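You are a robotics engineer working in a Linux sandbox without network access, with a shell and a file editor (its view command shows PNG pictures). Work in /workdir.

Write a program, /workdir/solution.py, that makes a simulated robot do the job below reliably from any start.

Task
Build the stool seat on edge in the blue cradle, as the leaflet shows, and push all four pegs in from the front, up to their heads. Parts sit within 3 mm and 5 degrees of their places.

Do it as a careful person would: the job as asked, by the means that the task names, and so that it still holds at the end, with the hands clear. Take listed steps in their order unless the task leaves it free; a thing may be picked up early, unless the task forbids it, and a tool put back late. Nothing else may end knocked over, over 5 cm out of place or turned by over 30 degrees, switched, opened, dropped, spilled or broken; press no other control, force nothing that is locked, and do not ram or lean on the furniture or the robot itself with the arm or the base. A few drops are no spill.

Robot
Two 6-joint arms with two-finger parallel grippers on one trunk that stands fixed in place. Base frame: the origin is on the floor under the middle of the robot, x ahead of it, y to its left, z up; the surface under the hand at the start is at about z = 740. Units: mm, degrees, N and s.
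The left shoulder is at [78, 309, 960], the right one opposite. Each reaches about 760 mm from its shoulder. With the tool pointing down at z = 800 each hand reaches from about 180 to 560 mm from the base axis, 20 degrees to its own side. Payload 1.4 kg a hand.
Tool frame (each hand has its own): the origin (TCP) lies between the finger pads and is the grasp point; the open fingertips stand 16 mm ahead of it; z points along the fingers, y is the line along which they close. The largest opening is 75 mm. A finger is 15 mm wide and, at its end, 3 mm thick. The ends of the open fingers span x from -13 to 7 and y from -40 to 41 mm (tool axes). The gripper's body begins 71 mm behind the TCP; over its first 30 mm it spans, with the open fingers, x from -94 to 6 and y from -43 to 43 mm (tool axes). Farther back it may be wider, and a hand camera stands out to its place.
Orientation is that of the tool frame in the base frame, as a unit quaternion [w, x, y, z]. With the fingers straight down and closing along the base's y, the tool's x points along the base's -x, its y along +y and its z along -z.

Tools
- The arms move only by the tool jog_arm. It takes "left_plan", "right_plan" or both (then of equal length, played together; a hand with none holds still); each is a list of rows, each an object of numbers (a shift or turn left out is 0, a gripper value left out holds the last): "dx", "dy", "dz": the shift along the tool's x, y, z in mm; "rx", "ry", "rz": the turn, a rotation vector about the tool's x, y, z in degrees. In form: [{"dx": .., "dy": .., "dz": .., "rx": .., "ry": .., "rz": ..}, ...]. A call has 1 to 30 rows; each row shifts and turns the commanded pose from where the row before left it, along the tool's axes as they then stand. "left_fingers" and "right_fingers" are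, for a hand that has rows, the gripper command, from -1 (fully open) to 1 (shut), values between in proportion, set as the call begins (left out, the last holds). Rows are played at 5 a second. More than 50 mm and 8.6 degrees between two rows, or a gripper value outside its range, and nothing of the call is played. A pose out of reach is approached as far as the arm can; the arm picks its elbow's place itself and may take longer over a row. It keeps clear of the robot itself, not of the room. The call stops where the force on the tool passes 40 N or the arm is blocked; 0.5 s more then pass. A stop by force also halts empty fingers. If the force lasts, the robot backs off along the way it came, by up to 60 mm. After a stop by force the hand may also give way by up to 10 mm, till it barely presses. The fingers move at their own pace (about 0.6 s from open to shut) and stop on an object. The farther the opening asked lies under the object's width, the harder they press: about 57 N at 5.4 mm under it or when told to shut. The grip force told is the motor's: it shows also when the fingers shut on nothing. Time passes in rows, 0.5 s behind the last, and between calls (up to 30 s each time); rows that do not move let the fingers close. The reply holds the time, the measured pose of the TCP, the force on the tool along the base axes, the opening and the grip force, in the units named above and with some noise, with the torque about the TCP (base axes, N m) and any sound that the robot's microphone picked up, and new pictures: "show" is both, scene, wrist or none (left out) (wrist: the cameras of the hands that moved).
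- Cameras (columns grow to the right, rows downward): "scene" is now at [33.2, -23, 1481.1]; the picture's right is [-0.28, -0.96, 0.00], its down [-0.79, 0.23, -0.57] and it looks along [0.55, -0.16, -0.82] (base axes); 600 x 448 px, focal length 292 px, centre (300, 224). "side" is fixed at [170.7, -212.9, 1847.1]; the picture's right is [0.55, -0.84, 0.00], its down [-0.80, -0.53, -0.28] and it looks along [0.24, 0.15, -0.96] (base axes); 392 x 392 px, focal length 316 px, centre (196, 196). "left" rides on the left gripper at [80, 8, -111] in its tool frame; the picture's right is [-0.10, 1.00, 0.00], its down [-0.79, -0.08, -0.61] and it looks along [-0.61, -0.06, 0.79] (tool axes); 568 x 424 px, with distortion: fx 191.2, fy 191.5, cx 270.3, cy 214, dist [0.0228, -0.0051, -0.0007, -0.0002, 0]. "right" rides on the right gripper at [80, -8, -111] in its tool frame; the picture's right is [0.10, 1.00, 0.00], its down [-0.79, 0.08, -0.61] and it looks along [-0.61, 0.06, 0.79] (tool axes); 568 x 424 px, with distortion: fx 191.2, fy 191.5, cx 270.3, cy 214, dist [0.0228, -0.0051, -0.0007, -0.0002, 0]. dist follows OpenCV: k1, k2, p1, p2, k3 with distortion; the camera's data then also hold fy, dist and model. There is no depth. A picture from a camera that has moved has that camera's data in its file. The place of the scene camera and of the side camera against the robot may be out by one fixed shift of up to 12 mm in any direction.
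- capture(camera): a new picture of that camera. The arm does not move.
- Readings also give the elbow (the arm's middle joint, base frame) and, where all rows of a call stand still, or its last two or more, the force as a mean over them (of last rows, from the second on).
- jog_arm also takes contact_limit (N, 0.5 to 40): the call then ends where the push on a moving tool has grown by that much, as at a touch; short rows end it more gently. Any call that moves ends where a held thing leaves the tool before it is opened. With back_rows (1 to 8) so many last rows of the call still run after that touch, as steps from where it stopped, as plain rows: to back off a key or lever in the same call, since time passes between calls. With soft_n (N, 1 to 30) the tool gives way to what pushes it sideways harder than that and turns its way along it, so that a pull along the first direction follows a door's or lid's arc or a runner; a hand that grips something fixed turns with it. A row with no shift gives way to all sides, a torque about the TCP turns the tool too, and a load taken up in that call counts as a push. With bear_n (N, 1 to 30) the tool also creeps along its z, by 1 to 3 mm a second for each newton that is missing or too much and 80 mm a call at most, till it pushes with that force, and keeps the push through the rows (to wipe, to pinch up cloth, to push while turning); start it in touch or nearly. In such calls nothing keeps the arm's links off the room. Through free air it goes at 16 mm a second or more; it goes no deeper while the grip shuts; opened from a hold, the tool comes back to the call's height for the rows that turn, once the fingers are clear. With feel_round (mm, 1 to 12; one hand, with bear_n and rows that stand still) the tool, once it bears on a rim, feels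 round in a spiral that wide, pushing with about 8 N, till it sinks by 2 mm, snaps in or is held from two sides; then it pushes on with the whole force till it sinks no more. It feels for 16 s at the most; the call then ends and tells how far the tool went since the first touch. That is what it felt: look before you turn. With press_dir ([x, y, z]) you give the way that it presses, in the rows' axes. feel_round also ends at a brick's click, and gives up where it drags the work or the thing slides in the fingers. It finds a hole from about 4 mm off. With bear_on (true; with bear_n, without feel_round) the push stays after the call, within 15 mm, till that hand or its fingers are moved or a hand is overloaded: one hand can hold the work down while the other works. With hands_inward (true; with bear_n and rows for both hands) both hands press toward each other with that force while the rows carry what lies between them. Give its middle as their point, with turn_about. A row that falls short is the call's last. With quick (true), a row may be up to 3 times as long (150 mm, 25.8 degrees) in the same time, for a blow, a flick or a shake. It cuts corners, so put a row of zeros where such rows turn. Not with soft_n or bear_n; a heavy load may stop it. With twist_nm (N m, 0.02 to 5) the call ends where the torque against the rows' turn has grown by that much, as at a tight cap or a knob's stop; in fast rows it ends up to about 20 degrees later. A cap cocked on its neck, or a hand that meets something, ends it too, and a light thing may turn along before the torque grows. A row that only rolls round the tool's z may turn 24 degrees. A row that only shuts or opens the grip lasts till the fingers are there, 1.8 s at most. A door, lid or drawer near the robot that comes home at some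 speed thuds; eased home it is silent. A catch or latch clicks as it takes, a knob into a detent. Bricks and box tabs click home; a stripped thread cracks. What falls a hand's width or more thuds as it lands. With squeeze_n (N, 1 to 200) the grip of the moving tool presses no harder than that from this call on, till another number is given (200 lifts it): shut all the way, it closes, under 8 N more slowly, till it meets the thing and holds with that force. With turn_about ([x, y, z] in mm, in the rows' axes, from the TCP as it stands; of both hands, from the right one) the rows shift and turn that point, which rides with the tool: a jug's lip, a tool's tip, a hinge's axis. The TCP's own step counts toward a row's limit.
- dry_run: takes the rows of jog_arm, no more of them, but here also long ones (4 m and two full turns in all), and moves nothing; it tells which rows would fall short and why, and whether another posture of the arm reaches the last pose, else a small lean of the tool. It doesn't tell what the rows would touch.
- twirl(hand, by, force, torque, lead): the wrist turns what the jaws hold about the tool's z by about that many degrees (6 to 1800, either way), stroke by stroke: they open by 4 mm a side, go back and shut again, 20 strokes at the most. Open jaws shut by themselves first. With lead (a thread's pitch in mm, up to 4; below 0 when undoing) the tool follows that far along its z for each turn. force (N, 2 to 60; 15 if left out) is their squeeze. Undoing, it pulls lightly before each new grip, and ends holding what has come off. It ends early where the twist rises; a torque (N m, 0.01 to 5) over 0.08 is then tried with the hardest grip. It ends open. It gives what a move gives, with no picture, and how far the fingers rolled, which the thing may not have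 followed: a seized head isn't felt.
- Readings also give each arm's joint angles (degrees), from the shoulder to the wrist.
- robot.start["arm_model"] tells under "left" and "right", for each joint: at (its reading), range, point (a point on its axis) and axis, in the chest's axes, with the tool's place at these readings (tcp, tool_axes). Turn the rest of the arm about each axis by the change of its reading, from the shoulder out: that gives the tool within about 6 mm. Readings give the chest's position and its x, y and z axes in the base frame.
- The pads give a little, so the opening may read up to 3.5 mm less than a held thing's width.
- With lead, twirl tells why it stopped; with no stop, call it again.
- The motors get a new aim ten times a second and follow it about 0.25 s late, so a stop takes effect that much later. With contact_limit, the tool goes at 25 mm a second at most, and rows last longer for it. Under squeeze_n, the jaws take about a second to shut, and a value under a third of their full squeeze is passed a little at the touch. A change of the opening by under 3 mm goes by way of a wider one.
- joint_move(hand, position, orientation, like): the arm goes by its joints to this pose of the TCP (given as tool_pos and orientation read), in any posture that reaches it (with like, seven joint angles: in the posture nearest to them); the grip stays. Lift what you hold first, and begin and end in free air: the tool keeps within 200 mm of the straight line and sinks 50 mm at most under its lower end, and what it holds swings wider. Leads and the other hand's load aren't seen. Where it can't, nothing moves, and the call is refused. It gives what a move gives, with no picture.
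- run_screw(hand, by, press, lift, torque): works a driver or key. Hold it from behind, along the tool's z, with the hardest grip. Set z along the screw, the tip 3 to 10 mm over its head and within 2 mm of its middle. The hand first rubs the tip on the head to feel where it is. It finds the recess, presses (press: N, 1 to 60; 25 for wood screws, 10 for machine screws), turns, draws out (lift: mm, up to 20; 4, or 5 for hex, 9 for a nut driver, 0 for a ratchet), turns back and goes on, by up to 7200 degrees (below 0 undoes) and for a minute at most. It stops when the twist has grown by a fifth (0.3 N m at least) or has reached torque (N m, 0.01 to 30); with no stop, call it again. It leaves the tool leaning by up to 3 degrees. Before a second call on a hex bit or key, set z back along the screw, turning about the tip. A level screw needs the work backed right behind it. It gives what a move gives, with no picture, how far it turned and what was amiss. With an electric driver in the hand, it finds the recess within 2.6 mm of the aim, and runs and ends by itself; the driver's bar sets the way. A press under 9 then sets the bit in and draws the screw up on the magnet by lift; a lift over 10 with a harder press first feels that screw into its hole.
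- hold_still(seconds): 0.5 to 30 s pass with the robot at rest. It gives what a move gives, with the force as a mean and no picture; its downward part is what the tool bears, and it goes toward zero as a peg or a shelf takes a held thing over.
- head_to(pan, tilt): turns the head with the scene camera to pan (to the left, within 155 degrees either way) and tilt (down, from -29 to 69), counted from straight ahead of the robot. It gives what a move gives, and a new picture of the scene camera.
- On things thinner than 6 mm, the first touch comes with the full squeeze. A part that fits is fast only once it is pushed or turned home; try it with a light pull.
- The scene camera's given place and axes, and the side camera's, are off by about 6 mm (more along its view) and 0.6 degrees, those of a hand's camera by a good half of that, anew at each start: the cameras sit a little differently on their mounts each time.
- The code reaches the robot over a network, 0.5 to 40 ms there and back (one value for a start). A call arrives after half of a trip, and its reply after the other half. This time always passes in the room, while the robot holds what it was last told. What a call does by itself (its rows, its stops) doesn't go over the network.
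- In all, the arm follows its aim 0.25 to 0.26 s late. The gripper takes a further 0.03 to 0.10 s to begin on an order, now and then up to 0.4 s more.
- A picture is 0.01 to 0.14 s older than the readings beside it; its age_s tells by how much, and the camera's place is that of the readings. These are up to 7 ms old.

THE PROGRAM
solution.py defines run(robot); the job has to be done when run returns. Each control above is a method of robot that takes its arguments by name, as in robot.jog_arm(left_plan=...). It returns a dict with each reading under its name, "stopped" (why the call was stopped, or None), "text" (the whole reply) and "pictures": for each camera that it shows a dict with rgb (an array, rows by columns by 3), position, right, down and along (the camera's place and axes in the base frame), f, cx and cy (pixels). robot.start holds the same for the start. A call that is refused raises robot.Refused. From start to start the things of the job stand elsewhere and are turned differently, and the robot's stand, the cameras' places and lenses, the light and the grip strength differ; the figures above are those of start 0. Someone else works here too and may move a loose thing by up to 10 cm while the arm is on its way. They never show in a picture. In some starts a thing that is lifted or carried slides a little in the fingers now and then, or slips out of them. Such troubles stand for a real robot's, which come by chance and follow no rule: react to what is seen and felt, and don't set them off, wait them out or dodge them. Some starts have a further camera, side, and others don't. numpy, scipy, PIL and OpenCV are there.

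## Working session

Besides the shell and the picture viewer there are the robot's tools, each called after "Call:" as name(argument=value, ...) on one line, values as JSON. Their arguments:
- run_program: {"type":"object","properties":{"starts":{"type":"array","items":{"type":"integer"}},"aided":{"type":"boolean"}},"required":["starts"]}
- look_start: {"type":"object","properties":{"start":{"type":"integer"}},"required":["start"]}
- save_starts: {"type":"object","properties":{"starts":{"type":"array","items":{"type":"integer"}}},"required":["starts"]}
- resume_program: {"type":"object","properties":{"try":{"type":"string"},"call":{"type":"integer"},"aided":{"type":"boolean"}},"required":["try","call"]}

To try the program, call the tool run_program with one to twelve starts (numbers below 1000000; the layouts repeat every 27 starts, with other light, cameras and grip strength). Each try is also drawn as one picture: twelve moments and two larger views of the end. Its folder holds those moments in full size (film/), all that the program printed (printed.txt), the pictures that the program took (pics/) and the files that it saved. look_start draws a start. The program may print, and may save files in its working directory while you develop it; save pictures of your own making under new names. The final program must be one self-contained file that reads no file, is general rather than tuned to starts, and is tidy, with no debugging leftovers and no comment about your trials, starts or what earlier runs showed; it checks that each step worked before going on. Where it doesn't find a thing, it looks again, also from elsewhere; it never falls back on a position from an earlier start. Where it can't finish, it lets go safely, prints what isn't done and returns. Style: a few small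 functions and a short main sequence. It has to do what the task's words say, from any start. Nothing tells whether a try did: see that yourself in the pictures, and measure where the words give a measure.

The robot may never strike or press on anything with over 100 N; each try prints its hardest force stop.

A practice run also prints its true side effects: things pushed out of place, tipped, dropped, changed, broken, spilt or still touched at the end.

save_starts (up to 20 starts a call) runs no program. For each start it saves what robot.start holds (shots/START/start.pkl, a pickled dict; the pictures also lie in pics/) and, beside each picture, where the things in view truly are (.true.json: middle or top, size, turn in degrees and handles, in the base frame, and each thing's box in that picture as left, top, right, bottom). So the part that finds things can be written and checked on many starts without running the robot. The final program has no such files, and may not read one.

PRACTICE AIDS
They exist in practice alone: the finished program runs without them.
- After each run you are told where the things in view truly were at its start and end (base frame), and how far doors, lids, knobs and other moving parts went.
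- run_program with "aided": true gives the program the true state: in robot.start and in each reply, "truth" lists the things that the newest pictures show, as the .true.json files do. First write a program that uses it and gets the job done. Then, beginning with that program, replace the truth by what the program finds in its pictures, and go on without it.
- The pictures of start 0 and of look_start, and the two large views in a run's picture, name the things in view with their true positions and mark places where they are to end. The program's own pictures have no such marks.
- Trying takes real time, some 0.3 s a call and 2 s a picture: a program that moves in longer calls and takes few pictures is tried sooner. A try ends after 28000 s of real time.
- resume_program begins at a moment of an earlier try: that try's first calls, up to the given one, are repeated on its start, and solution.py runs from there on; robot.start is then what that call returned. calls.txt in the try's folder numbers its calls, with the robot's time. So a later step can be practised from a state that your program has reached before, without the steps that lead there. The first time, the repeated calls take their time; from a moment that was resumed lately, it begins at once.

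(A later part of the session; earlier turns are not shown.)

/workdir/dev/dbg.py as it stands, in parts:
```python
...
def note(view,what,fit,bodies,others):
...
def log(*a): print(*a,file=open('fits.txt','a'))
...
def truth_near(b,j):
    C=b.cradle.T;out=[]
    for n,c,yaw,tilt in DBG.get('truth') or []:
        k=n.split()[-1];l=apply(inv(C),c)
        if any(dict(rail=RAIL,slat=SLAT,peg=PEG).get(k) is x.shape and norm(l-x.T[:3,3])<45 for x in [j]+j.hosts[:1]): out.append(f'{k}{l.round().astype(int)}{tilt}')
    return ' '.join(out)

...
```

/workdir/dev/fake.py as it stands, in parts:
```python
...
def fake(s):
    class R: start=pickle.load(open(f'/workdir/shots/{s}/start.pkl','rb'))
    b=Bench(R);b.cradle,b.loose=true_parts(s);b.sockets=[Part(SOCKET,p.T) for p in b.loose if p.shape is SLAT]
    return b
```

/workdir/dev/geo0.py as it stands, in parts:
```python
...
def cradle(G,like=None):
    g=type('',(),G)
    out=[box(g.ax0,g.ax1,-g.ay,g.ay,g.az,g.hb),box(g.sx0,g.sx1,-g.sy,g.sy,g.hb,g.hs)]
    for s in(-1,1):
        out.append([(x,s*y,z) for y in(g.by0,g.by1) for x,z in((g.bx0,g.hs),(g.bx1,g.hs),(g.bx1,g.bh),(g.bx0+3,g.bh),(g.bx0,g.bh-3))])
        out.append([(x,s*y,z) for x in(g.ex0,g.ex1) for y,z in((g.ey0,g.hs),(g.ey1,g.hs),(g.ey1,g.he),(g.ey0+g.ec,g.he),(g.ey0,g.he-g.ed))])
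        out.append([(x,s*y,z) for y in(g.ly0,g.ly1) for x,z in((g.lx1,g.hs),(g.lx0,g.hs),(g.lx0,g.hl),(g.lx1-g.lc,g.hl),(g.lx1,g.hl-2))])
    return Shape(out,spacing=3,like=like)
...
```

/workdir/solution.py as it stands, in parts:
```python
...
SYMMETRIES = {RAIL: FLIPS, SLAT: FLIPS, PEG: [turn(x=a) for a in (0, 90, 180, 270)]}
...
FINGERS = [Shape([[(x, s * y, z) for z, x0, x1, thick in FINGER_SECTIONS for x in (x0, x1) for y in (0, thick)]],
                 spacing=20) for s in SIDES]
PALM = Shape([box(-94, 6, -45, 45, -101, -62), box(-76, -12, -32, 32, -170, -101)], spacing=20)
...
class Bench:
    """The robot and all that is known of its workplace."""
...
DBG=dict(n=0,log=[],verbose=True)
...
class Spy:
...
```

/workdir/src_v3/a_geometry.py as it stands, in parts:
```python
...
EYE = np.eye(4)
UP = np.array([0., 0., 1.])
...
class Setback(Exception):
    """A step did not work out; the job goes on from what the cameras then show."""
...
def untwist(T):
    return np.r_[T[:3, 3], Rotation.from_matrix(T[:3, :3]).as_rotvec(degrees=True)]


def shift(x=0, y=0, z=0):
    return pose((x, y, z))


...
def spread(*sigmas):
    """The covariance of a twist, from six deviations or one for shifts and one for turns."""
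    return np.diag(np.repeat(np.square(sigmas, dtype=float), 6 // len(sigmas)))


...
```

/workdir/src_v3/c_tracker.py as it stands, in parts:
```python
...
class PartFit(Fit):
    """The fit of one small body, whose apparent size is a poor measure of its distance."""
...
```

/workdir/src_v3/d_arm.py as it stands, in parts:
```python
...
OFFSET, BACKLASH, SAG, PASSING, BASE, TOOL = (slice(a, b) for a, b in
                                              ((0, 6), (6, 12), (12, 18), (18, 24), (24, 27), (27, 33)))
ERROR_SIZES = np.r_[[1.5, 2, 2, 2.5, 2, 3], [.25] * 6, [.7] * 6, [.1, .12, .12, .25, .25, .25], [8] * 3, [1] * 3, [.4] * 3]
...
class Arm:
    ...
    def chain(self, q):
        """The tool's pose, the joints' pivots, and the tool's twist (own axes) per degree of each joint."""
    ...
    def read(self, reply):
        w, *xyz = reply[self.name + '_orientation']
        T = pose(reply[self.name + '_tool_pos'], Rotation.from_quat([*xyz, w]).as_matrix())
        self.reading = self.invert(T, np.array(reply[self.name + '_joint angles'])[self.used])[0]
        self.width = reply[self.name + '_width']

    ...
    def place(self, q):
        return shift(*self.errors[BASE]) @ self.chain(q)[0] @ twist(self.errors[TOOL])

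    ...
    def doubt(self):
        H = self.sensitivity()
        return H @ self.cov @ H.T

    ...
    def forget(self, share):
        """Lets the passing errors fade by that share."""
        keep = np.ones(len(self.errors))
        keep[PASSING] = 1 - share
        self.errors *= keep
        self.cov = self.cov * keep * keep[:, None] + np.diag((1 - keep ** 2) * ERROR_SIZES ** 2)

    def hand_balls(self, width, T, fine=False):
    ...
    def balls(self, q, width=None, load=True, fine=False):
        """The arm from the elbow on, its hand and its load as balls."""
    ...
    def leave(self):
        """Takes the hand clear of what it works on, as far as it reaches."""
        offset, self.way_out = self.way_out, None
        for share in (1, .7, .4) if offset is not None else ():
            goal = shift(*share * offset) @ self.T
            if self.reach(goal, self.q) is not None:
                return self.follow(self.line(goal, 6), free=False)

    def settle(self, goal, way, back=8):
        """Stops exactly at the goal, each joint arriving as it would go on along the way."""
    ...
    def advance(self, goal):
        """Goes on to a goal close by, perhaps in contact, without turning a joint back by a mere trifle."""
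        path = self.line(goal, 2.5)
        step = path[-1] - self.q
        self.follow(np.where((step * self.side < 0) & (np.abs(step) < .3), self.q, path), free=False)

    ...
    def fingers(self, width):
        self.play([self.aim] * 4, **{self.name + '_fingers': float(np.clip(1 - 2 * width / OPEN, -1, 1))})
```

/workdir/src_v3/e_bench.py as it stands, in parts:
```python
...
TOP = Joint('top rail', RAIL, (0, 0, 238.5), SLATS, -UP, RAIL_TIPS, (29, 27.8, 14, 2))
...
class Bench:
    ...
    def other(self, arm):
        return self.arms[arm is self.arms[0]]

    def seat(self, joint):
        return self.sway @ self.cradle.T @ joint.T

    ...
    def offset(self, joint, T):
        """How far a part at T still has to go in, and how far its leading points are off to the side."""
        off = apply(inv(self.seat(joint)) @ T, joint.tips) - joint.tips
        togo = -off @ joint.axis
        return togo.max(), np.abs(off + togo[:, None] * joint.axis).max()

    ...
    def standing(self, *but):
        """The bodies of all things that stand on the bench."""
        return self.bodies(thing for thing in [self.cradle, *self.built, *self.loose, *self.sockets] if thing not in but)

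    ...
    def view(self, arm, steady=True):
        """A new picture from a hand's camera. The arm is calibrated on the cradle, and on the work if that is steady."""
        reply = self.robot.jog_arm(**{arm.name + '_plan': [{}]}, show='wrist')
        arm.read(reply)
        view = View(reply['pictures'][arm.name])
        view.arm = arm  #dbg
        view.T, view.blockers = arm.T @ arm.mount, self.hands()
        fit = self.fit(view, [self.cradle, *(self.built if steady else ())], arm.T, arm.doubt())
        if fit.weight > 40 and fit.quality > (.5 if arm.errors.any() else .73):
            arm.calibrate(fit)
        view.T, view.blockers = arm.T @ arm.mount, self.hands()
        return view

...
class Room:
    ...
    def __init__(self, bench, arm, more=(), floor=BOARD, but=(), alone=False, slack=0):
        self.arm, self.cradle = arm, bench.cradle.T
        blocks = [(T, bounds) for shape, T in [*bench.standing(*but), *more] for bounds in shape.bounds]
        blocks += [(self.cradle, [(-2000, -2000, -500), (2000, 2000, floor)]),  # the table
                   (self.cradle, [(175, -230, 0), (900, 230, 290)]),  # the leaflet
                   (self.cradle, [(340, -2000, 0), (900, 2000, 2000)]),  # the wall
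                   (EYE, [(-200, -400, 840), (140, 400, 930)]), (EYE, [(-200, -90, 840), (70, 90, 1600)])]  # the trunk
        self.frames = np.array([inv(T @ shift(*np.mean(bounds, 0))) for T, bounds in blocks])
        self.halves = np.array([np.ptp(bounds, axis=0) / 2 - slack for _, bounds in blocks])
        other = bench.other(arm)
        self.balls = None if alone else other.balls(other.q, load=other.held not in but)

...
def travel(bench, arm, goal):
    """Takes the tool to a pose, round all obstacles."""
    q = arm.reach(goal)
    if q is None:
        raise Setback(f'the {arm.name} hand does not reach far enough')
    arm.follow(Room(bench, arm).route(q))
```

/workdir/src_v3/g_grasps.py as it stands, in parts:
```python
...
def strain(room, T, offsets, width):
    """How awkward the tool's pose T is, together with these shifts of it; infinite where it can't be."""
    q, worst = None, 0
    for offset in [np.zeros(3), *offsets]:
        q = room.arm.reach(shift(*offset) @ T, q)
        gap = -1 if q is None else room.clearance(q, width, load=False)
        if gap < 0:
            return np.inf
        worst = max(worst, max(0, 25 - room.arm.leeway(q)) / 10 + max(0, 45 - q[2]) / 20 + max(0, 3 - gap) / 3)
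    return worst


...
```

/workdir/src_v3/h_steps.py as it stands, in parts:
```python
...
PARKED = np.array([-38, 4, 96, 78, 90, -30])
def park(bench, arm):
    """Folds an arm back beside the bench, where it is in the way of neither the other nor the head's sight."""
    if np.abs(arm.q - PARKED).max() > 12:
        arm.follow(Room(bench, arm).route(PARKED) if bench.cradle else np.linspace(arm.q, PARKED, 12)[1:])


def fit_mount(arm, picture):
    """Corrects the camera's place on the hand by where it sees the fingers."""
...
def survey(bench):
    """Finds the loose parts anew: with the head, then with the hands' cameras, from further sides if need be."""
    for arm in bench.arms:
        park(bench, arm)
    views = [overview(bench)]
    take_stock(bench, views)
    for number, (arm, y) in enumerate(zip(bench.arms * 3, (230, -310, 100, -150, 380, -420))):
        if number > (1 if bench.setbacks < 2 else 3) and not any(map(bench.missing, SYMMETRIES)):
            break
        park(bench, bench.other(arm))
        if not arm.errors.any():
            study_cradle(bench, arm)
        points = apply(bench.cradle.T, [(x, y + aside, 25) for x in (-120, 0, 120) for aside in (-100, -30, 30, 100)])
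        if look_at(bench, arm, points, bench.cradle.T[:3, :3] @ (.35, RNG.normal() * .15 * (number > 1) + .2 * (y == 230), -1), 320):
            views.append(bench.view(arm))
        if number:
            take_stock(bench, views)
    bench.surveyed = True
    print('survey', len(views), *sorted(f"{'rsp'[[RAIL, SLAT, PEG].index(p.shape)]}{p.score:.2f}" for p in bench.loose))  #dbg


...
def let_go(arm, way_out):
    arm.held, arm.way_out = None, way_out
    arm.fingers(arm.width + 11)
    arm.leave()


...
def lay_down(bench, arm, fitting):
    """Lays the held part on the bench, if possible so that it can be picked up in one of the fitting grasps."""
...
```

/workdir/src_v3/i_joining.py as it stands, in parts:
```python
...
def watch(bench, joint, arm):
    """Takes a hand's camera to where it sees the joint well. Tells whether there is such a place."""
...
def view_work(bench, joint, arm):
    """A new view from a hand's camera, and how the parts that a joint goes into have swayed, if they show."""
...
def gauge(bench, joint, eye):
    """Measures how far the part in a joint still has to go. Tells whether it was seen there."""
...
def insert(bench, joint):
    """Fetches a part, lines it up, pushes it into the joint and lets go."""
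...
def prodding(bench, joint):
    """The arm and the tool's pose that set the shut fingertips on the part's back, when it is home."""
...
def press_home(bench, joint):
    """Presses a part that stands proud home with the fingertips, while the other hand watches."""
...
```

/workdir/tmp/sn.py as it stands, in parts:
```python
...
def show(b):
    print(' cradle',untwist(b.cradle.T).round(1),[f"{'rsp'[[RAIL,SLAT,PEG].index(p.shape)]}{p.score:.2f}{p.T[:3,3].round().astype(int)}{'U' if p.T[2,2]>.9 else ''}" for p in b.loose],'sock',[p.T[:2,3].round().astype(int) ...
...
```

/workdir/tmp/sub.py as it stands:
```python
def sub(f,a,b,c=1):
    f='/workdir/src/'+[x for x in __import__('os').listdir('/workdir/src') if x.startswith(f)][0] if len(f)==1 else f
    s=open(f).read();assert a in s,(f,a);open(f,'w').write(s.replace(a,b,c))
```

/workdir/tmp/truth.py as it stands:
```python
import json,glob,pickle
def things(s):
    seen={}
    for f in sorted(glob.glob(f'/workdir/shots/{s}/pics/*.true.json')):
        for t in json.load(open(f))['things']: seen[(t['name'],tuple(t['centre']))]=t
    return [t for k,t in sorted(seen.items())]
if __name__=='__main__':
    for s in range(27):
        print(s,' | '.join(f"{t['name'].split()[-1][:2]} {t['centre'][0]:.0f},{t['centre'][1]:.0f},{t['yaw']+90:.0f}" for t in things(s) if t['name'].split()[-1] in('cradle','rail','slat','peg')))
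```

```bash
cd /workdir; cat src/i_joining.py; cat dev/dbg.py; cat dev/build.py
```

```text
# ---------------------------------------------------------------- putting in

def watch(bench, joint, arm):
    """Takes a hand's camera to where it sees the joint well. Tells whether there is such a place."""
    seat = bench.seat(joint)
    points = np.vstack([joint.tips - back * joint.axis for back in (joint.depth + 1, 40, 60)])
    if joint.shape is RAIL:
        sight = (1, 0, .15 if joint is TOP else -.6)
        return look_at(bench, arm, apply(seat, points - (13, 0, 0)), seat[:3, :3] @ sight, 190)
    side = np.sign(apply(inv(seat), arm.pivots[0])[1])
    return look_at(bench, arm, apply(seat, points), seat[:3, :3] @ (.5, -side, -.4), 160)


def view_work(bench, joint, arm):
    """A new view from a hand's camera, and how the parts that a joint goes into have swayed, if they show."""
    bench.sway = EYE
    view = bench.view(arm, steady=TOP not in joint.hosts)
    if not joint.hosts:
        return view, EYE
    A = adjoint(inv(arm.T) @ bench.seat(BOTTOM))
    play = spread(.7, .7, .2, .1, 2.5 if TOP in joint.hosts else .5, .3)
    fit = bench.fit(view, joint.hosts, arm.T, arm.doubt() + A @ play @ A.T)
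    return view, fit.move if fit.found else None


def observe(bench, joint, arm, eyes):
    """Looks at the held part and at what it is to go into; gives how far it has to go, and how far it is off."""
    looks = [(eye, *view_work(bench, joint, eye)) for eye in eyes]
    sways, seen = [sway for _, _, sway in looks if sway is not None], False
    if not sways:
        raise Setback('the work is not to be seen in its place')
    bench.sway = sways[0]
    for eye, view, sway in looks:
        if eye is arm:
            seen |= track_load(bench, arm, view)
        elif sway is not None:
            view.T = bench.sway @ inv(sway) @ view.T
            seen |= track_load(bench, arm, view, arm.doubt() + spread(1.2, .6))
        log('    ', eye.name[0], untwist(inv(bench.seat(joint)) @ arm.T @ arm.grip).round(1), np.round(bench.offset(joint, arm.T @ arm.grip), 1), 'sway', None if sway is None else untwist(inv(bench.cradle.T @ joint.T) @ sway @ bench.cradle.T @ joint.T).round(1)[[0, 1, 2, 4]])  #dbg
    if not seen:
        raise Setback('the part is not to be seen in the hand')
    return bench.offset(joint, arm.T @ arm.grip)


def short_of(bench, joint, arm, togo):
    """The pose of the tool that leaves its part so far short of the seat."""
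    return bench.seat(joint) @ shift(*-togo * joint.axis) @ inv(arm.grip)


def line_up(bench, joint, arm, eyes):
    """Brings the held part's leading end to rest right before its opening; gives how far it has to go."""
    for attempt in range(7):
        arm.settle(short_of(bench, joint, arm, joint.depth + 6), bench.way(joint))
        togo, aside = observe(bench, joint, arm, eyes)
        if aside < 1 + attempt / 5:
            return togo
    raise Setback('the part cannot be lined up')


def push_in(bench, joint, arm, eyes, togo):
    """Pushes the held part in, step by step, till that is enough or it goes no further."""
    stalls, force = 0, 0 if TOP in joint.hosts else 1.5 if joint in PEGS else 2.5
    for _ in range(12):
        arm.advance(short_of(bench, joint, arm, max(togo - 8, joint.enough - 4)))
        if stalls and force:
            arm.shove(stalls * force * bench.way(joint), apply(arm.T @ arm.grip, joint.tips.mean(0)))
        before, (togo, aside) = togo, observe(bench, joint, arm, eyes)
        stalls = stalls + 1 if before - togo < 1.5 else 0
        log('  push', round(togo, 1), stalls, truth_near(bench, joint))  #dbg
        missed = togo > joint.depth - 1.2 and (stalls or aside > 2.2)
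        stuck = stalls > (0 if togo < joint.caught - 3 else 2) or norm(untwist(bench.sway)[3:]) > 3.5
        if togo < joint.enough or missed or stuck:
            break
    return togo


def gauge(bench, joint, eye):
    """Measures how far the part in a joint still has to go. Tells whether it was seen there."""
    togo = bench.built.pop(joint)
    try:
        view, sway = view_work(bench, joint, eye)
        if sway is None:
            return False
        bench.sway, along = sway, np.r_[joint.axis, 0, 0, 0]
        seat, play = bench.seat(joint), spread(.35, .5 + 20 / joint.shape.size) + 25 * np.outer(along, along)
        fit = max((PartFit(view, joint.shape, T, T, play, bench.standing())
                   for T in (seat, seat @ shift(*-max(togo, 8) * joint.axis))), key=lambda fit: fit.quality)
        note(view, 'gauge', fit, [(joint.shape, fit.raw)], bench.standing())  #dbg
        if fit.found:
            togo = bench.offset(joint, fit.T)[0]
        log('  gauge', eye.name, round(togo, 1), untwist(inv(seat) @ fit.T).round(1), truth_near(bench, joint))  #dbg
        return fit.found
    finally:
        bench.built[joint], bench.sway = togo, EYE


def insert(bench, joint):
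    """Fetches a part, lines it up, pushes it into the joint and lets go."""
    arm = fetch(bench, joint)
    other = bench.other(arm)
    park(bench, other)
    travel(bench, arm, short_of(bench, joint, arm, joint.depth + STANDBY))
    eyes = [arm]
    if joint is not BOTTOM and watch(bench, joint, other):
        eyes = [other] if joint is TOP else [arm, other]
    arm.way_out = -35 * bench.way(joint)
    observe(bench, joint, arm, eyes)
    for _ in range(4):
        togo = push_in(bench, joint, arm, eyes, line_up(bench, joint, arm, eyes))
        if togo < joint.caught:
            bench.built[joint] = max(togo, 2 * joint.home)
            let_go(arm, -60 * arm.T[:3, 2] if joint in SLATS else -50 * bench.way(joint))
            return gauge(bench, joint, eyes[-1])
    raise Setback('the part did not go in')


def prodding(bench, joint):
    """The arm and the tool's pose that set the shut fingertips on the part's back, when it is home."""
    back = {PEG: (-22.5, 0, 0), SLAT: (0, 0, 109), RAIL: (0, RNG.choice(SIDES) * PITCH / 2, 15)}[joint.shape]
    spot, corner = bench.seat(joint) @ shift(*back), shift(12 if joint.shape is PEG else -7, 0, -16)
    poses = [(abs(heading) / 20 + abs(lean - 55) / 10, spot @ turn(z=heading) @ leaning(0, 0, lean) @ corner)
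             for heading in (0, -20, 20) for lean in (55, 48, 62)]
    rooms = [Room(bench, arm, floor=0, but=[joint], alone=True) for arm in bench.arms]
    best = least((cost + strain(room, T, [-45 * bench.way(joint)], 0) + norm((room.arm.T - T)[:3, 3]) / 200, room.arm, T)
                 for room in rooms for cost, T in poses)
    if not best:
        raise Setback('no hand reaches the part')
    return best[1:]


def press_home(bench, joint):
    """Presses a part that stands proud home with the fingertips, while the other hand watches."""
    arm, T = prodding(bench, joint)
    eye, way = bench.other(arm), bench.way(joint)
    park(bench, eye)
    arm.fingers(0)
    travel(bench, arm, shift(*-(bench.built[joint] + 25) * way) @ T)
    bench.view(arm)
    eye = eye if watch(bench, joint, eye) else arm
    if not gauge(bench, joint, eye):
        del bench.built[joint]
        raise Setback('the part is not in its joint')
    for beyond in (4, 9, 14):
        if bench.built[joint] < joint.home:
            return
        arm.way_out = -(25 + beyond) * way
        arm.settle(shift(*-(bench.built[joint] + 6) * way) @ T, way)
        arm.advance(shift(*beyond * way) @ T)
        arm.leave()
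        gauge(bench, joint, eye)
    if bench.built[joint] > joint.home:
        raise Setback('the part does not go home')


# ---------------------------------------------------------------- the job

PATIENCE = 20  # setbacks


def back_off(bench):
    """After a setback: notes what the hands still hold and takes them clear."""
    bench.sway, bench.surveyed = EYE, False
    for arm in bench.arms:
        with contextlib.suppress(Setback):
            if arm.held:
                arm.fingers(0)
        if arm.width < EMPTY:
            arm.held = None
        with contextlib.suppress(Setback):
            if not arm.held and arm.way_out is not None:
                arm.fingers(arm.width + 20)
            arm.leave()


def unfinished(bench):
    return [joint for joint in JOINTS if bench.built.get(joint, np.inf) > joint.home]


def build(bench):
    """Works through the joints in their order, and goes on after setbacks."""
    while unfinished(bench) and bench.setbacks < PATIENCE:
        joint = unfinished(bench)[0]
        try:
            if not bench.cradle:
                survey(bench)
            log('##', joint.name, bench.built.get(joint))  #dbg
            snap(bench)  #dbg
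            (press_home if joint in bench.built else insert)(bench, joint)
            print(short(joint), f'{bench.built[joint]:.1f}', end='; ')  #dbg
        except (Setback, bench.robot.Refused) as why:
            print(f'{joint.name}: {why}')
            log('!!', traceback.format_exc()[-900:])  #dbg
            bench.setbacks += 1
            back_off(bench)


def finish(bench):
    """Lays down what is still held, takes the hands clear and tells what isn't done."""
    for arm in bench.arms:
        with contextlib.suppress(Setback, bench.robot.Refused):
            if arm.held:
                lay_down(bench, arm, dict.fromkeys(bench.arms, {}))
    for arm in bench.arms:
        with contextlib.suppress(Setback, bench.robot.Refused):
            park(bench, arm)
    left = ', '.join(joint.name for joint in unfinished(bench))
    print(f'Not done: {left}.' if left else 'The seat is built and all four pegs are home.')


def run(robot):
    bench = Bench(robot)
    for arm in bench.arms:
        fit_mount(arm, robot.start['pictures'][arm.name])
    build(bench)
    finish(bench)
import sys,pickle,os,time,atexit,traceback
np.set_printoptions(suppress=True,precision=2,linewidth=200)
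DBG=dict(n=0,log=[],verbose=True)
def note(view,what,fit,bodies,others):
    if what=='part' and sys._getframe(2).f_code.co_name=='sightings': return
    if not hasattr(view,'im'):
        DBG['n']+=1;view.n=DBG['n'];view.lines=0
        view.im=(255*cv2.resize(view.image[...,::-1],None,fx=2.5,fy=2.5,interpolation=cv2.INTER_CUBIC).clip(0,1)**.85).astype(np.uint8)
    nm={id(s):n for n,s in dict(RAIL=RAIL,SLAT=SLAT,PEG=PEG,CRADLE=CRADLE,SOCKET=SOCKET,PALM=PALM,F0=FINGERS[0],F1=FINGERS[1]).items()};enc=lambda B:[(nm.get(id(s)),T) for s,T in B]
    a=getattr(view,'arm',None)
    rec=dict(n=view.n,what=what,T=view.T,focal=view.focal,centre=view.centre,dist=view.distortion,bodies=enc(bodies),others=enc(others),blockers=enc(view.blockers),q=fit.quality,w=fit.weight,twist=fit.twist,cov=fit.cov)
    if view.lines==0: rec['jpg']=cv2.imencode('.png',view.raw)[1]
    if a: rec.update(arm=a.name,reading=a.reading,side=a.side,aim=a.aim,mount=a.mount,load=a.held is not None)
    rec['truth']=DBG.get('truth')
    pickle.dump(rec,open('views.pkl','ab'))
    if what=='near': bodies=bodies[:0] or bodies
    col=dict(fixed=(0,255,0),part=(255,0,255),held=(255,0,0)).get(what,(0,0,255))
    for u in outline(view,bodies,others)[1]: cv2.circle(view.im,tuple(np.round(((u+.5)*2.5-.5)*16).astype(int)),12,col,-1,cv2.LINE_AA,4)
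    t=f'{what} q{fit.quality:.2f} w{fit.weight:.0f} {fit.twist.round(1)}'
    cv2.putText(view.im,f'{view.n} '+t,(8,view.im.shape[0]-12-24*view.lines),0,.7,col,2);view.lines+=1
    os.makedirs('ov',exist_ok=True);cv2.imwrite(f'ov/{view.n:03d}.jpg',view.im,[1,90])
    open('fits.txt','a').write(f'{view.n} {t}\n')
def jlog(a,path,run,free):
    e=a.q-path[-1];J=a.chain(a.q)[2]
    pickle.dump(dict(arm=a.name,q=a.q,lead=a.aim-a.reading,side=a.side,run=run,free=free,e=e,n=len(path),last=path[-1]-path[-2] if len(path)>1 else 0*e,load=a.held is not None,J=J,T=a.T,f=a.robot.last[a.name+'_ft_force'],m=a.robot.last[a.name+'_torque']),open('joints.pkl','ab'))
    open('fits.txt','a').write(f'     {a.name[0]} e={e.round(2)} side={a.side.astype(int)} run={run.round(1)} -> {(a.T[:3,:3]@(J@e)[:3]).round(1)}\n')
class Spy:
    def __init__(s,r): s.r=r;s.start=r.start;s.Refused=r.Refused;s.n=0;s.last=r.start
    def __getattr__(s,k):
        f=getattr(s.r,k)
        def g(**a):
            o=f(**a);s.n+=1;s.last=o;DBG['truth']=[(t['name'],t['centre'],t['yaw'],t['tilt']) for t in o.get('truth') or []]
            open('fits.txt','a').write(f'  call {s.n} {k} t={o.get("t")} {o.get("stopped") or ""} {[x for x in o if "sound" in x or "reach" in x or "hear" in x]} w={o.get("left_width")},{o.get("right_width")} {[o[x] for x in o if "sound" in x] or ""}\n')
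            return o
        return g
def log(*a): print(*a,file=open('fits.txt','a'))
def snap(bench):
    r=bench.robot
    for o in [bench]+bench.arms: o.robot=None
    names={id(j):i for i,j in enumerate(JOINTS)};sh={id(s):n for n,s in dict(RAIL=RAIL,SLAT=SLAT,PEG=PEG,CRADLE=CRADLE,SOCKET=SOCKET).items()}
    class P(pickle.Pickler):
        def persistent_id(s,o): return ('J',names[id(o)]) if id(o) in names else ('S',sh[id(o)]) if id(o) in sh else ('C',o.__name__) if o is Bench or o is Arm or o is Part else None
    P(open(f'snap_{r.n}.pkl','wb')).dump(bench)
    for o in [bench]+bench.arms: o.robot=r
    log('SNAP call',r.n)
def unsnap(f,robot):
    class U(pickle.Unpickler):
        def persistent_load(s,k): return JOINTS[k[1]] if k[0]=='J' else globals()[k[1]]
    b=U(open(f,'rb')).load()
    for o in [b]+b.arms: o.robot=robot
    return b
def truth_near(b,j):
    C=b.cradle.T;out=[]
    for n,c,yaw,tilt in DBG.get('truth') or []:
        k=n.split()[-1];l=apply(inv(C),c)
        if any(dict(rail=RAIL,slat=SLAT,peg=PEG).get(k) is x.shape and norm(l-x.T[:3,3])<45 for x in [j]+j.hosts[:1]): out.append(f'{k}{l.round().astype(int)}{tilt}')
    return ' '.join(out)

plain_run=run
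def run(robot): plain_run(Spy(robot))
PATIENCE=6
def short(j): return ''.join(w[0] for w in j.name.split() if w not in('of','the'))
import glob,sys
src=''.join(open(f).read() for f in sorted(glob.glob('/workdir/src/[a-y]_*.py')))
if len(sys.argv)>1 and sys.argv[1]=='final':
    src=''.join(l for l in src.splitlines(True) if not l.rstrip().endswith('#dbg'))
    open('/workdir/solution.py','w').write(src)
else:
    open('/workdir/dev/lib.py','w').write(src)
    open('/workdir/solution.py','w').write(src+''.join('\n'+open('/workdir/dev/'+f+'.py').read() for f in sys.argv[1:]))
```

```bash
cd /workdir; cat tmp/sub.py; cat tmp/lg.sh; cat tmp/sn.py; cat tmp/plan.py; cat dev/fake.py; cat dev/replay.py; cat tmp/det3.py
```

```text
def sub(f,a,b,c=1):
    f='/workdir/src/'+[x for x in __import__('os').listdir('/workdir/src') if x.startswith(f)][0] if len(f)==1 else f
    s=open(f).read();assert a in s,(f,a);open(f,'w').write(s.replace(a,b,c))
#!/bin/bash
# lg.sh RUN [from-pattern] [n]  : condensed log
grep -v "^  call\|^     [lr] e=\|^[0-9]* part\|^    [ ~(a-z].*[a-z(]*(.*)$\|^ *File\|^ *[~^]*$\|^SNAP\|Traceback" /workdir/runs/$1/fits.txt | awk -v p="$2" '$0~p{f=1} f' | awk '/^[0-9]+ (fixed|near|held|SLID|gauge) /{ if($1!=n){printf "%s%s",(n?"\n":""),$1;n=$1}; printf " %s%s/%s",substr($2,1,1),substr($3,2),substr($4,2); next} {gsub(/  +/," ");printf " |%s",$0}' | cut -c1-${4:-230} | head -${3:-60}; echo
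import sys,glob;sys.path[:0]=['/workdir/dev','/workdir/tmp']
from lib import *
exec(open('/workdir/dev/dbg.py').read())
def load(run,n): return unsnap(f'/workdir/runs/{run}/snap_{n}.pkl',None)
def show(b):
    print(' cradle',untwist(b.cradle.T).round(1),[f"{'rsp'[[RAIL,SLAT,PEG].index(p.shape)]}{p.score:.2f}{p.T[:3,3].round().astype(int)}{'U' if p.T[2,2]>.9 else ''}" for p in b.loose],'sock',[p.T[:2,3].round().astype(int).tolist() for p in b.sockets])
if __name__=='__main__':
    for n in sorted(int(f.split('_')[-1][:-4]) for f in glob.glob(f'/workdir/runs/{sys.argv[1]}/snap*')):
        if len(sys.argv)<3 or n>=int(sys.argv[2]): print(n,end='');show(load(sys.argv[1],n))
import sys,time;sys.path[:0]=['/workdir/dev','/workdir/tmp']
import lib
from fake import *
lib.log=lambda *a:None
def job(s):
    b=fake(s);out=[];pr=[];t=time.time()
    for a in b.arms: a.reading=PARKED.astype(float)
    for j in JOINTS:
        fit={a:costs(placings(b,j,a,GRASPS[j.shape])) for a in b.arms};txt=''.join(a.name[0].upper() for a in b.arms if fit[a])+':'
        try: a,p,g,T=best_pick(b,j.shape,fit)
        except Setback: out.append(txt+'NOPICK');b.built[j]=0;continue
        c=picks(b,p,a,[g])[g][0];b.loose.remove(p);txt+=a.name[0]+f'{c:.0f}'
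        for k in range(3):
            h=Grasp(g.T@twist(RNG.normal(size=6)*[1.5,0,1.5,0,1.5,0]),g.width,0);pl=placings(b,j,a,[h],4)
            e=pl[h][0] if pl else np.inf
            plan=e>AWKWARD and meeting(b,j.shape,a,{h:0},takings(j.shape,a,b.other(a),fit))
            if pl and not(plan and plan[0]<e+1): txt+=f'+{pl[h][0]:.0f}';break
            if not plan: txt+='LAY';break
            a=b.other(a);g=plan[2];txt+=f'>{plan[0]:.0f}'
        else: txt+='LOOP'
        out.append(txt);b.built[j]=0
        try: pr.append(prodding(b,j)[0].name[0])
        except Setback: pr.append('-')
    return f'{s} {time.time()-t:.0f}s '+' '.join(out)+' '+''.join(pr)
if __name__=='__main__':
    from multiprocessing import Pool
    for r in Pool(2).imap(job,list(map(int,sys.argv[1:])) or range(27)): print(r,flush=True)
import sys,pickle,time; sys.path[:0]=['/workdir/dev','/workdir/tmp']
from lib import *
from truth import things
np.set_printoptions(suppress=True,precision=1,linewidth=200)
CR={8:(507,-20),9:(557,-70),10:(557,-70),11:(507,30),15:(507,80),16:(507,-70),17:(507,-20),18:(507,-20),19:(507,-70),21:(507,80),22:(507,30),26:(507,80)}
def true_parts(s):
    out=[];cr=None
    for t in things(s):
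        k=t['name'].split()[-1];T=shift(*t['centre'])@turn(z=t['yaw']+90)
        if k=='cradle': cr=shift(0,0,-30)@T
        if k=='rail': out.append(Part(RAIL,T@turn(y=90*(t['tilt']>45))))
        if k=='slat': out.append(Part(SLAT,T))
        if k=='peg': out.append(Part(PEG,T))
    return Part(CRADLE,cr if cr is not None else shift(*CR[s],740)),out
def fake(s):
    class R: start=pickle.load(open(f'/workdir/shots/{s}/start.pkl','rb'))
    b=Bench(R);b.cradle,b.loose=true_parts(s);b.sockets=[Part(SOCKET,p.T) for p in b.loose if p.shape is SLAT]
    return b
import sys,pickle,time; sys.path[:0]=['/workdir/dev','/workdir/tmp']
import lib
from lib import *
from mont import mont
np.set_printoptions(suppress=True,precision=2,linewidth=200)
SH=dict(RAIL=RAIL,SLAT=SLAT,PEG=PEG,CRADLE=CRADLE,SOCKET=SOCKET,PALM=PALM,F0=FINGERS[0],F1=FINGERS[1])
def loadall(f):
    out=[];h=open(f,'rb')
    while True:
        try: out.append(pickle.load(h))
        except EOFError: return out
def records(run,want=lambda r:True):
    raw={};out=[]
    for r in loadall(f'/workdir/runs/{run}/views.pkl'):
        if 'jpg' in r: raw[r['n']]=r['jpg']
        if not want(r): continue
        T=r['T'];v=View(dict(rgb=cv2.imdecode(raw[r['n']],1),position=T[:3,3],right=T[:3,0],down=T[:3,1],along=T[:3,2],f=r['focal'][0],fy=r['focal'][1],cx=r['centre'][0],cy=r['centre'][1],dist=r['dist']))
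        r['names']=[n for n,T in r['bodies']];r['run']=run
        for k in('bodies','others','blockers'): r[k]=[(SH[n],T) for n,T in r[k] if n]
        v.blockers=r['blockers'];r['view']=v;out.append(r)
    return out
def draw(v,bodies,others=(),s=3,im=None,col=(0,255,0),crop=None):
    if im is None: im=(255*cv2.resize(v.image[...,::-1],None,fx=s,fy=s,interpolation=cv2.INTER_CUBIC).clip(0,1)**.85).astype(np.uint8)
    px=outline(v,bodies,others)[1]
    for u in px: cv2.circle(im,tuple(np.round(((u+.5)*s-.5)*16).astype(int)),12,col,-1,cv2.LINE_AA,4)
    if crop:
        c=np.clip((px.mean(0)*s).astype(int),crop,np.array(im.shape[1::-1])-crop);im=im[c[1]-crop:c[1]+crop,c[0]-crop:c[0]+crop]
    return im
import sys,pickle,time,glob; sys.path[:0]=['/workdir/dev','/workdir/tmp']
import lib
from lib import *
from mont import mont
from fake import true_parts,fake
from replay import draw
np.set_printoptions(suppress=True,precision=2,linewidth=200)
lib.note=lambda *a:None
DATA=pickle.load(open('/workdir/tmp/survey.pkl','rb'))
def views_of(s):
    d=DATA[s];cr,parts=true_parts(s)
    v0=View(d['scene2']);T=cr.T
    f=max((Fit(v0,[(CRADLE,T)],T,spread(10,10,8,.5,.5,1),start=RNG.normal(size=6)) for _ in range(10)),key=lambda f:f.quality);v0.T=shift(*-(f.move@T-T)[:3,3])@v0.T
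    views=[('S',v0)]
    for n,w in zip('LR',d['wrist']):
        v=View(w);v.T=w['T'];v.blockers=hand_bodies(w['hand'],75);views.append((n,v))
    return views
def job(s):
  rows=[]
  b=fake(s);parts=b.loose;b.loose=[];b.sockets=[];cr=b.cradle
  def possible(p):
      x,y,z=apply(inv(cr.T),p).T;return (x>-200)&(x<np.where(abs(y)<230,170,300))&(abs(y)<580)&((z>15)==((abs(x)<70)&(abs(y)<140)))
  for n,v in views_of(s):
    for kind,k0 in((RAIL,'rail'),(SLAT,'slat'),(PEG,'peg')):
        if kind is PEG and n=='S': continue
        for r,(shape,rest) in enumerate(RESTS[kind]):
            for T in candidates(v,kind,shape,rest,740+np.array([0,9,9,20]),possible):
                i0=min(range(len(parts)),key=lambda i:norm(parts[i].T[:3,3]-T[:3,3]))
                b.loose=[p for i,p in enumerate(parts) if i!=i0 and p.shape is SLAT and kind is SLAT]
                sc,P=confirm(b,v,kind,shape,T);T=P.T
                e=min(((norm(p.T[:3,3]-T[:3,3]),min(norm(untwist(inv(p.T@S)@T)[3:]) for S in SYMMETRIES[kind]),i) for i,p in enumerate(parts) if p.shape is kind))
                rows.append(dict(s=s,n=n,k=k0+str(r),sc=sc,e=e,T=T))
  return rows
if __name__=='__main__':
    from multiprocessing import Pool
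    pickle.dump(sum(Pool(2).map(job,list(DATA)),[]),open('/workdir/tmp/rows.pkl','wb'))
```

```bash
cd /workdir; export OMP_NUM_THREADS=1 OPENBLAS_NUM_THREADS=1; python3 - <<'E'
import sys;sys.path[:0]=['/workdir/dev','/workdir/tmp']
from fake import *
b=fake(0)
for a in b.arms:
    print(a.limits.T, a.zero, a.pivots)
    print(a.place(PARKED)[:3,3], a.balls(PARKED,fine=True)[:,:3].min(0))
    for q in ([1,-10,160,-12,80,4],[1,-10,150,-12,80,4]):
        q=np.array(q,float);B=a.balls(q,fine=True);print(a.place(q)[:3,3],a.chain(q)[1],B[np.argmin(B[:,0]-B[:,3])])
E
grep -h -B1 -A3 "clear of\|itself" runs/02[4-9]*/fits.txt | cut -c1-260 | grep -v "^  call\|^--\|File\|^    " | head -20
```

```text
[[-148.  -88.    2.  -88.    2. -118.]
 [ 173.  118.  175.   88.  178.  118.]] [-25.8   6.5  94.2  79.4  90.1 -25.2] [[  60.3  300.   919.1]
 [  78.3  308.7  960. ]
 [ 105.2  321.7 1222.3]
 [ 332.   431.4 1235.7]
 [ 367.5  448.5 1161.7]
 [ 331.8  431.4 1126.4]]
[252.1 477.6 998.4] [ 90.6 323.6 981.5]
[334.5 263.2 832.2] [[  60.3  300.   919.1]
 [  80.3  299.6  960. ]
 [  34.5  300.4 1220. ]
 [ 208.9  297.3 1037.8]
 [ 287.7  295.9 1009.3]
 [ 281.6  289.9  957. ]] [  34.5  300.4 1220.    48. ]
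[397.3 262.1 890.3] [[  60.3  300.   919.1]
 [  80.3  299.6  960. ]
 [  34.5  300.4 1220. ]
 [ 237.9  296.8 1070.9]
 [ 320.5  295.3 1056.5]
 [ 323.5  289.2 1003.9]] [  34.5  300.4 1220.    48. ]
[[-148.  -88.    2.  -88.    2. -118.]
 [ 173.  118.  175.   88.  178.  118.]] [25.   6.  87.8 85.4 89.  24.3] [[  60.1 -300.   919.1]
 [  78.2 -291.5  960. ]
 [ 103.2 -279.8 1222.6]
 [ 328.3 -174.8 1266.2]
 [ 365.  -157.7 1192.7]
 [ 329.4 -173.6 1156.9]]
[ 251.7 -477.8  998.5] [  90.4 -556.2  981.5]
[ 334.3 -263.4  832.2] [[  60.1 -300.   919.1]
 [  80.1 -299.6  960. ]
 [  34.2 -300.4 1220. ]
 [ 208.7 -297.5 1037.9]
 [ 287.6 -296.2 1009.3]
 [ 281.4 -290.1  957.1]] [  34.2 -300.4 1220.    48. ]
[ 397.  -262.4  890.3] [[  60.1 -300.   919.1]
 [  80.1 -299.6  960. ]
 [  34.2 -300.4 1220. ]
 [ 237.6 -297.  1070.9]
 [ 320.3 -295.6 1056.5]
 [ 323.3 -289.4 1004. ]] [  34.2 -300.4 1220.    48. ]
```

```bash
cd /workdir; export OMP_NUM_THREADS=1 OPENBLAS_NUM_THREADS=1; PYTHONPATH=tmp python3 - <<'E'
from sub import sub
sub('e',"(EYE, [(-200, -400, 840), (140, 400, 930)])","(EYE, [(-200, -400, 740), (168, 400, 930)])")
sub('e',"""        fit = self.fit(view, [self.cradle, *(self.built if steady else ())], arm.T, arm.doubt())
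""","""        seated = [joint for joint, togo in self.built.items() if steady and togo <= joint.home]
        fit = self.fit(view, [self.cradle, *seated], arm.T, arm.doubt())
""")
sub('g',"max(0, 45 - q[2]) / 20","max(0, 45 - q[2], q[2] - 140) / 10")
sub('d','''        """Lets the passing errors fade by that share."""
        keep = np.ones(len(self.errors))
        keep[PASSING] = 1 - share
        self.errors *= keep
        self.cov = self.cov * keep * keep[:, None] + np.diag((1 - keep ** 2) * ERROR_SIZES ** 2)
''','''        """Lets the passing errors fade by that share, and the offsets drift a little."""
        keep = np.ones(len(self.errors))
        keep[PASSING] = 1 - share
        self.errors *= keep
        self.cov = self.cov * keep * keep[:, None] + np.diag((1 - keep ** 2) * ERROR_SIZES ** 2)
        self.cov[OFFSET, OFFSET] += .02 * share ** 2 * np.eye(6)
''')
sub('i',"2.5 if TOP in joint.hosts else .5, .3)","2.5 if TOP in joint.hosts else 1 if joint is TOP else .5, .3)")
s=open('src/i_joining.py').read()
a=s.index('def gauge(');b=s.index('def insert(')
s=s[:a]+'''def gauge(bench, joint, eye):
    """Measures how far the part in a joint has yet to go. Tells whether it is there; None if the work doesn't show."""
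    view, sway = view_work(bench, joint, eye)
    if sway is None:
        return None
    bench.sway, along = sway, np.r_[joint.axis, 0, 0, 0]
    play, others = spread(.35, .3 + 60 / joint.shape.size) + 25 * np.outer(along, along), bench.standing(joint)
    poses = [bench.seat(joint) @ shift(*-togo * joint.axis) for togo in (0, max(bench.built[joint], 8))]
    fit = max((PartFit(view, joint.shape, T, T @ shift(*.6 * joint.tips.mean(0)), play, others) for T in poses),
              key=lambda fit: fit.quality)
    note(view, 'gauge', fit, [(joint.shape, fit.raw)], others)  #dbg
    if fit.found and along @ fit.cov @ along < 1:
        bench.built[joint] = bench.offset(joint, fit.T)[0]
    log('  gauge', eye.name, round(bench.offset(joint, fit.T)[0], 1), 'sd', np.sqrt(along @ fit.cov @ along).round(2), untwist(inv(bench.seat(joint)) @ fit.T).round(1), truth_near(bench, joint))  #dbg
    bench.sway = EYE
    return bool(fit.found)


'''+s[b:]
a=s.index('def press_home(');b=s.index('# ---------------------------------------------------------------- the job')
s=s[:a]+'''def press_home(bench, joint):
    """Presses a part that stands proud home with the fingertips, while the other hand watches."""
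    arm, T = prodding(bench, joint)
    eye, way, beyond = bench.other(arm), bench.way(joint), 4
    park(bench, eye)
    arm.fingers(0)
    travel(bench, arm, shift(*-(bench.built[joint] + 25) * way) @ T)
    sway = view_work(bench, joint, arm)[1]
    T = T if sway is None else sway @ T
    eye = eye if watch(bench, joint, eye) else arm
    if not gauge(bench, joint, eye) and not (there := gauge(bench, joint, arm)):
        if there is not None:
            del bench.built[joint]
        raise Setback('the part is not to be seen in its joint')
    for _ in range(6):
        if bench.built[joint] <= joint.home:
            return
        arm.settle(shift(*-(bench.built[joint] + 6) * way) @ T, way)
        arm.way_out = -(25 + beyond) * way
        arm.advance(shift(*beyond * way) @ T)
        arm.leave()
        gauge(bench, joint, eye)
        beyond = min(beyond + bench.built[joint] + 2, 22)
    if bench.built[joint] > joint.home:
        raise Setback('the part does not go home')


'''+s[b:]
s=s.replace('''    for arm in bench.arms:
        with contextlib.suppress(Setback, bench.robot.Refused):
            if arm.held:
                lay_down(bench, arm, dict.fromkeys(bench.arms, {}))
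    for arm in bench.arms:
        with contextlib.suppress(Setback, bench.robot.Refused):
            park(bench, arm)
''','''    for arm in bench.arms * 3:
        with contextlib.suppress(Setback, bench.robot.Refused):
            if arm.held:
                lay_down(bench, arm, dict.fromkeys(bench.arms, {}))
    for arm in bench.arms:
        with contextlib.suppress(Setback, bench.robot.Refused):
            if arm.held:
                let_go(arm, 50 * UP)
            park(bench, arm)
''')
open('src/i_joining.py','w').write(s)
E
python3 dev/build.py dbg; time python3 tmp/plan.py
```

```text
0 7s LR:r0+0 LR:r1+0 LR:l0+0 LR:l0+0 LR:r0>5+0 LR:r0+1 R:r0+0 LR:l0+0 R:r1+0 rrrrrrrrr
1 7s LR:r0+0 LR:l3+0 LR:l1+0 LR:l0+0 LR:r0>2+0 LR:l0+0 LR:r0+0 LR:l0+0 LR:r0+0 llrrllrlr
2 9s LR:r0+0 LR:l4+0 LR:l1+0 LR:l0+0 LR:r0>2+0 LR:r0+0 R:r0+0 LR:l0+0 R:r0+1 rrrrrrrrr
3 6s R:r0+0 LR:l0+0 LR:l0+1 LR:l0+1 R:r1+2 R:r0+0 R:r0+0 LR:r0LAY :NOPICK rrrrrrrr
4 7s LR:r0+0 LR:l3+0 LR:l1+0 LR:l0+0 LR:r0>3+1 L:l0+0 LR:l0+0 LR:r0+0 LR:l1+0 lllllllll
5 6s LR:r0+0 LR:r0+0 LR:l0+0 LR:l0+0 LR:r0>3+0 LR:r0+0 R:r0+0 LR:l0+0 R:r0+0 rrrrrrrrr
6 8s LR:r0+0 LR:l4+0 LR:l1+0 LR:l0+0 LR:r0>2+0 LR:l0+0 LR:r0+0 LR:l0+0 LR:r1+0 llrrrlrlr
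7 8s LR:r0+0 LR:l5+0 LR:l1+0 LR:l0+0 LR:r0>2+0 LR:l0+0 LR:r0+0 LR:l0+0 LR:r1+0 llrrrlrlr
8 7s LR:r0+0 LR:l2+0 LR:l0+0 LR:l0+0 LR:r0>2+0 LR:l0+0 LR:r0+0 LR:l0+0 LR:r0+0 rlrrrlrlr
9 6s LR:r0+0 LR:l2+0 LR:l0+0 LR:l0+0 LR:r0>5+1 LR:l0+0 R:r0+0 LR:l0+0 R:r0+0 rlrrrlrlr
10 6s LR:r0+0 LR:r2+0 LR:l0+0 LR:l0+0 LR:r0>5+1 LR:r0+0 R:r0+0 LR:l0+0 R:r0+0 rlrrrlrlr
11 7s LR:r0+0 LR:l3+0 LR:l1+0 LR:l0+0 LR:r0>2+0 L:l0+0 LR:r0+0 LR:r0+0 LR:l1+0 rllrllrlr
12 7s LR:r0+0 LR:l2+0 LR:l0+0 LR:l0+0 LR:r0>2+0 LR:l0+0 LR:r0+0 LR:l0+0 LR:r1+0 rlrrllrlr
13 7s LR:r0+0 LR:l4+0 LR:l1+0 LR:l0+0 LR:r0>3+0 LR:l0+1 LR:r0+0 LR:l0+0 LR:r0+0 llrrllrlr
14 6s LR:r0+0 LR:l4+0 LR:l1+0 LR:l0+0 LR:r0>3+0 LR:l0+0 R:r0+0 LR:l1+0 LR:r1+0 rlrrrlrlr
15 7s LR:r0+0 LR:l3+0 LR:l0+0 LR:l0+0 LR:r1>4+1 L:l0+0 LR:l0+0 LR:l1+0 LR:r0+0 lllllllll
16 6s LR:r0+0 LR:l5+0 LR:l2+0 LR:l0+0 LR:r0>3+0 LR:r0+0 R:r0+0 LR:l0+0 LR:r0+0 rlrrrlrlr
17 6s LR:r0+0 LR:r2+0 LR:l1+0 LR:l0+0 LR:r0>2+0 LR:l0+0 LR:r0+0 LR:l0+0 LR:r0+0 rlrrrlrlr
18 6s LR:r0+0 LR:l3+0 LR:l1+0 LR:l0+0 LR:r0>2+0 LR:l0+0 LR:r0+0 LR:r0+0 LR:l1+0 rlrrrlrlr
19 8s LR:r0+0 LR:r0+0 LR:l2+0 LR:l0+0 LR:r0>3+0 LR:l0+0 R:r0+0 LR:l0+0 LR:r1+0 rlrrrlrlr
20 8s LR:r0+0 LR:l3+0 LR:l1+0 LR:l0+0 LR:r1>3+0 LR:l0+0 LR:r0+0 LR:r0+0 LR:l1+0 rlrrllrlr
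21 6s LR:r0+0 LR:l5+0 LR:l1+0 LR:l0+0 LR:r0>3+1 L:l0+0 LR:l0+1 LR:r0+0 LR:l1+0 lllllllll
22 6s LR:r0+0 LR:l1+0 LR:l0+0 LR:l0+0 LR:r0>2+0 L:l0+0 LR:l0+0 LR:r0+0 LR:r0+0 rllrrlrlr
23 7s LR:r0+0 LR:l3+0 LR:l0+0 LR:l0+0 LR:r0>2+0 LR:l0+0 LR:r0+0 LR:r0+0 LR:l0+0 rlrrrlrlr
24 8s LR:r0+0 LR:l5+0 LR:l1+0 LR:l0+0 LR:r0>2+0 LR:l0+0 LR:r0+0 LR:l0+0 LR:r1+0 rlrrrlrlr
25 7s LR:r0+0 LR:l4+0 LR:l1+0 LR:l0+0 LR:r0>2+0 LR:l0+0 LR:r0+0 LR:l0+0 LR:r1+0 rlrrllrlr
26 6s LR:r0+0 LR:l4+0 LR:l1+0 LR:l0+0 LR:r0>3+1 L:l0+0 LR:r0+1 LR:l0+0 LR:l2+0 lllllllll
real	1m35.970s
user	3m1.307s
sys	0m0.325s
```

```bash
cd /workdir; cat > dev/xs.py <<'E'

def run(robot):
    robot=Spy(robot);bench=Bench(robot)
    for arm in bench.arms: fit_mount(arm, robot.start['pictures'][arm.name])
    global take_stock
    kept=[];seen={}
    def take_stock(b,views):
        kept[:]=views
        for n,c,yaw,tilt in DBG['truth']: seen[(n,tuple(np.round(np.array(c)/8)))]=(n,c,yaw,tilt)
    ov=bench.view
    bench.setbacks=2
    try: survey(bench)
    except Setback as e: print(e)
    nm={id(s):n for n,s in dict(PALM=PALM,F0=FINGERS[0],F1=FINGERS[1]).items()}
    pickle.dump(dict(cradle=bench.cradle.T,truth=list(seen.values()),views=[dict(rgb=v.raw,T=v.T,focal=v.focal,centre=v.centre,dist=v.distortion,blockers=[(nm[id(s)],T) for s,T in v.blockers]) for v in kept]),open('survey.pkl','wb'))
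E
sed -i 's/if number > (1 if bench.setbacks < 2 else 3) and not any(map(bench.missing, SYMMETRIES)):/&/' src/h_steps.py
python3 dev/build.py dbg xs; python3 - <<'E'
s=open('/workdir/solution.py').read()
s=s.replace("if number > (1 if bench.setbacks < 2 else 3) and not any(map(bench.missing, SYMMETRIES)):","if number > 3:")
open('/workdir/solution.py','w').write(s)
E
```

```text
(no output)
```

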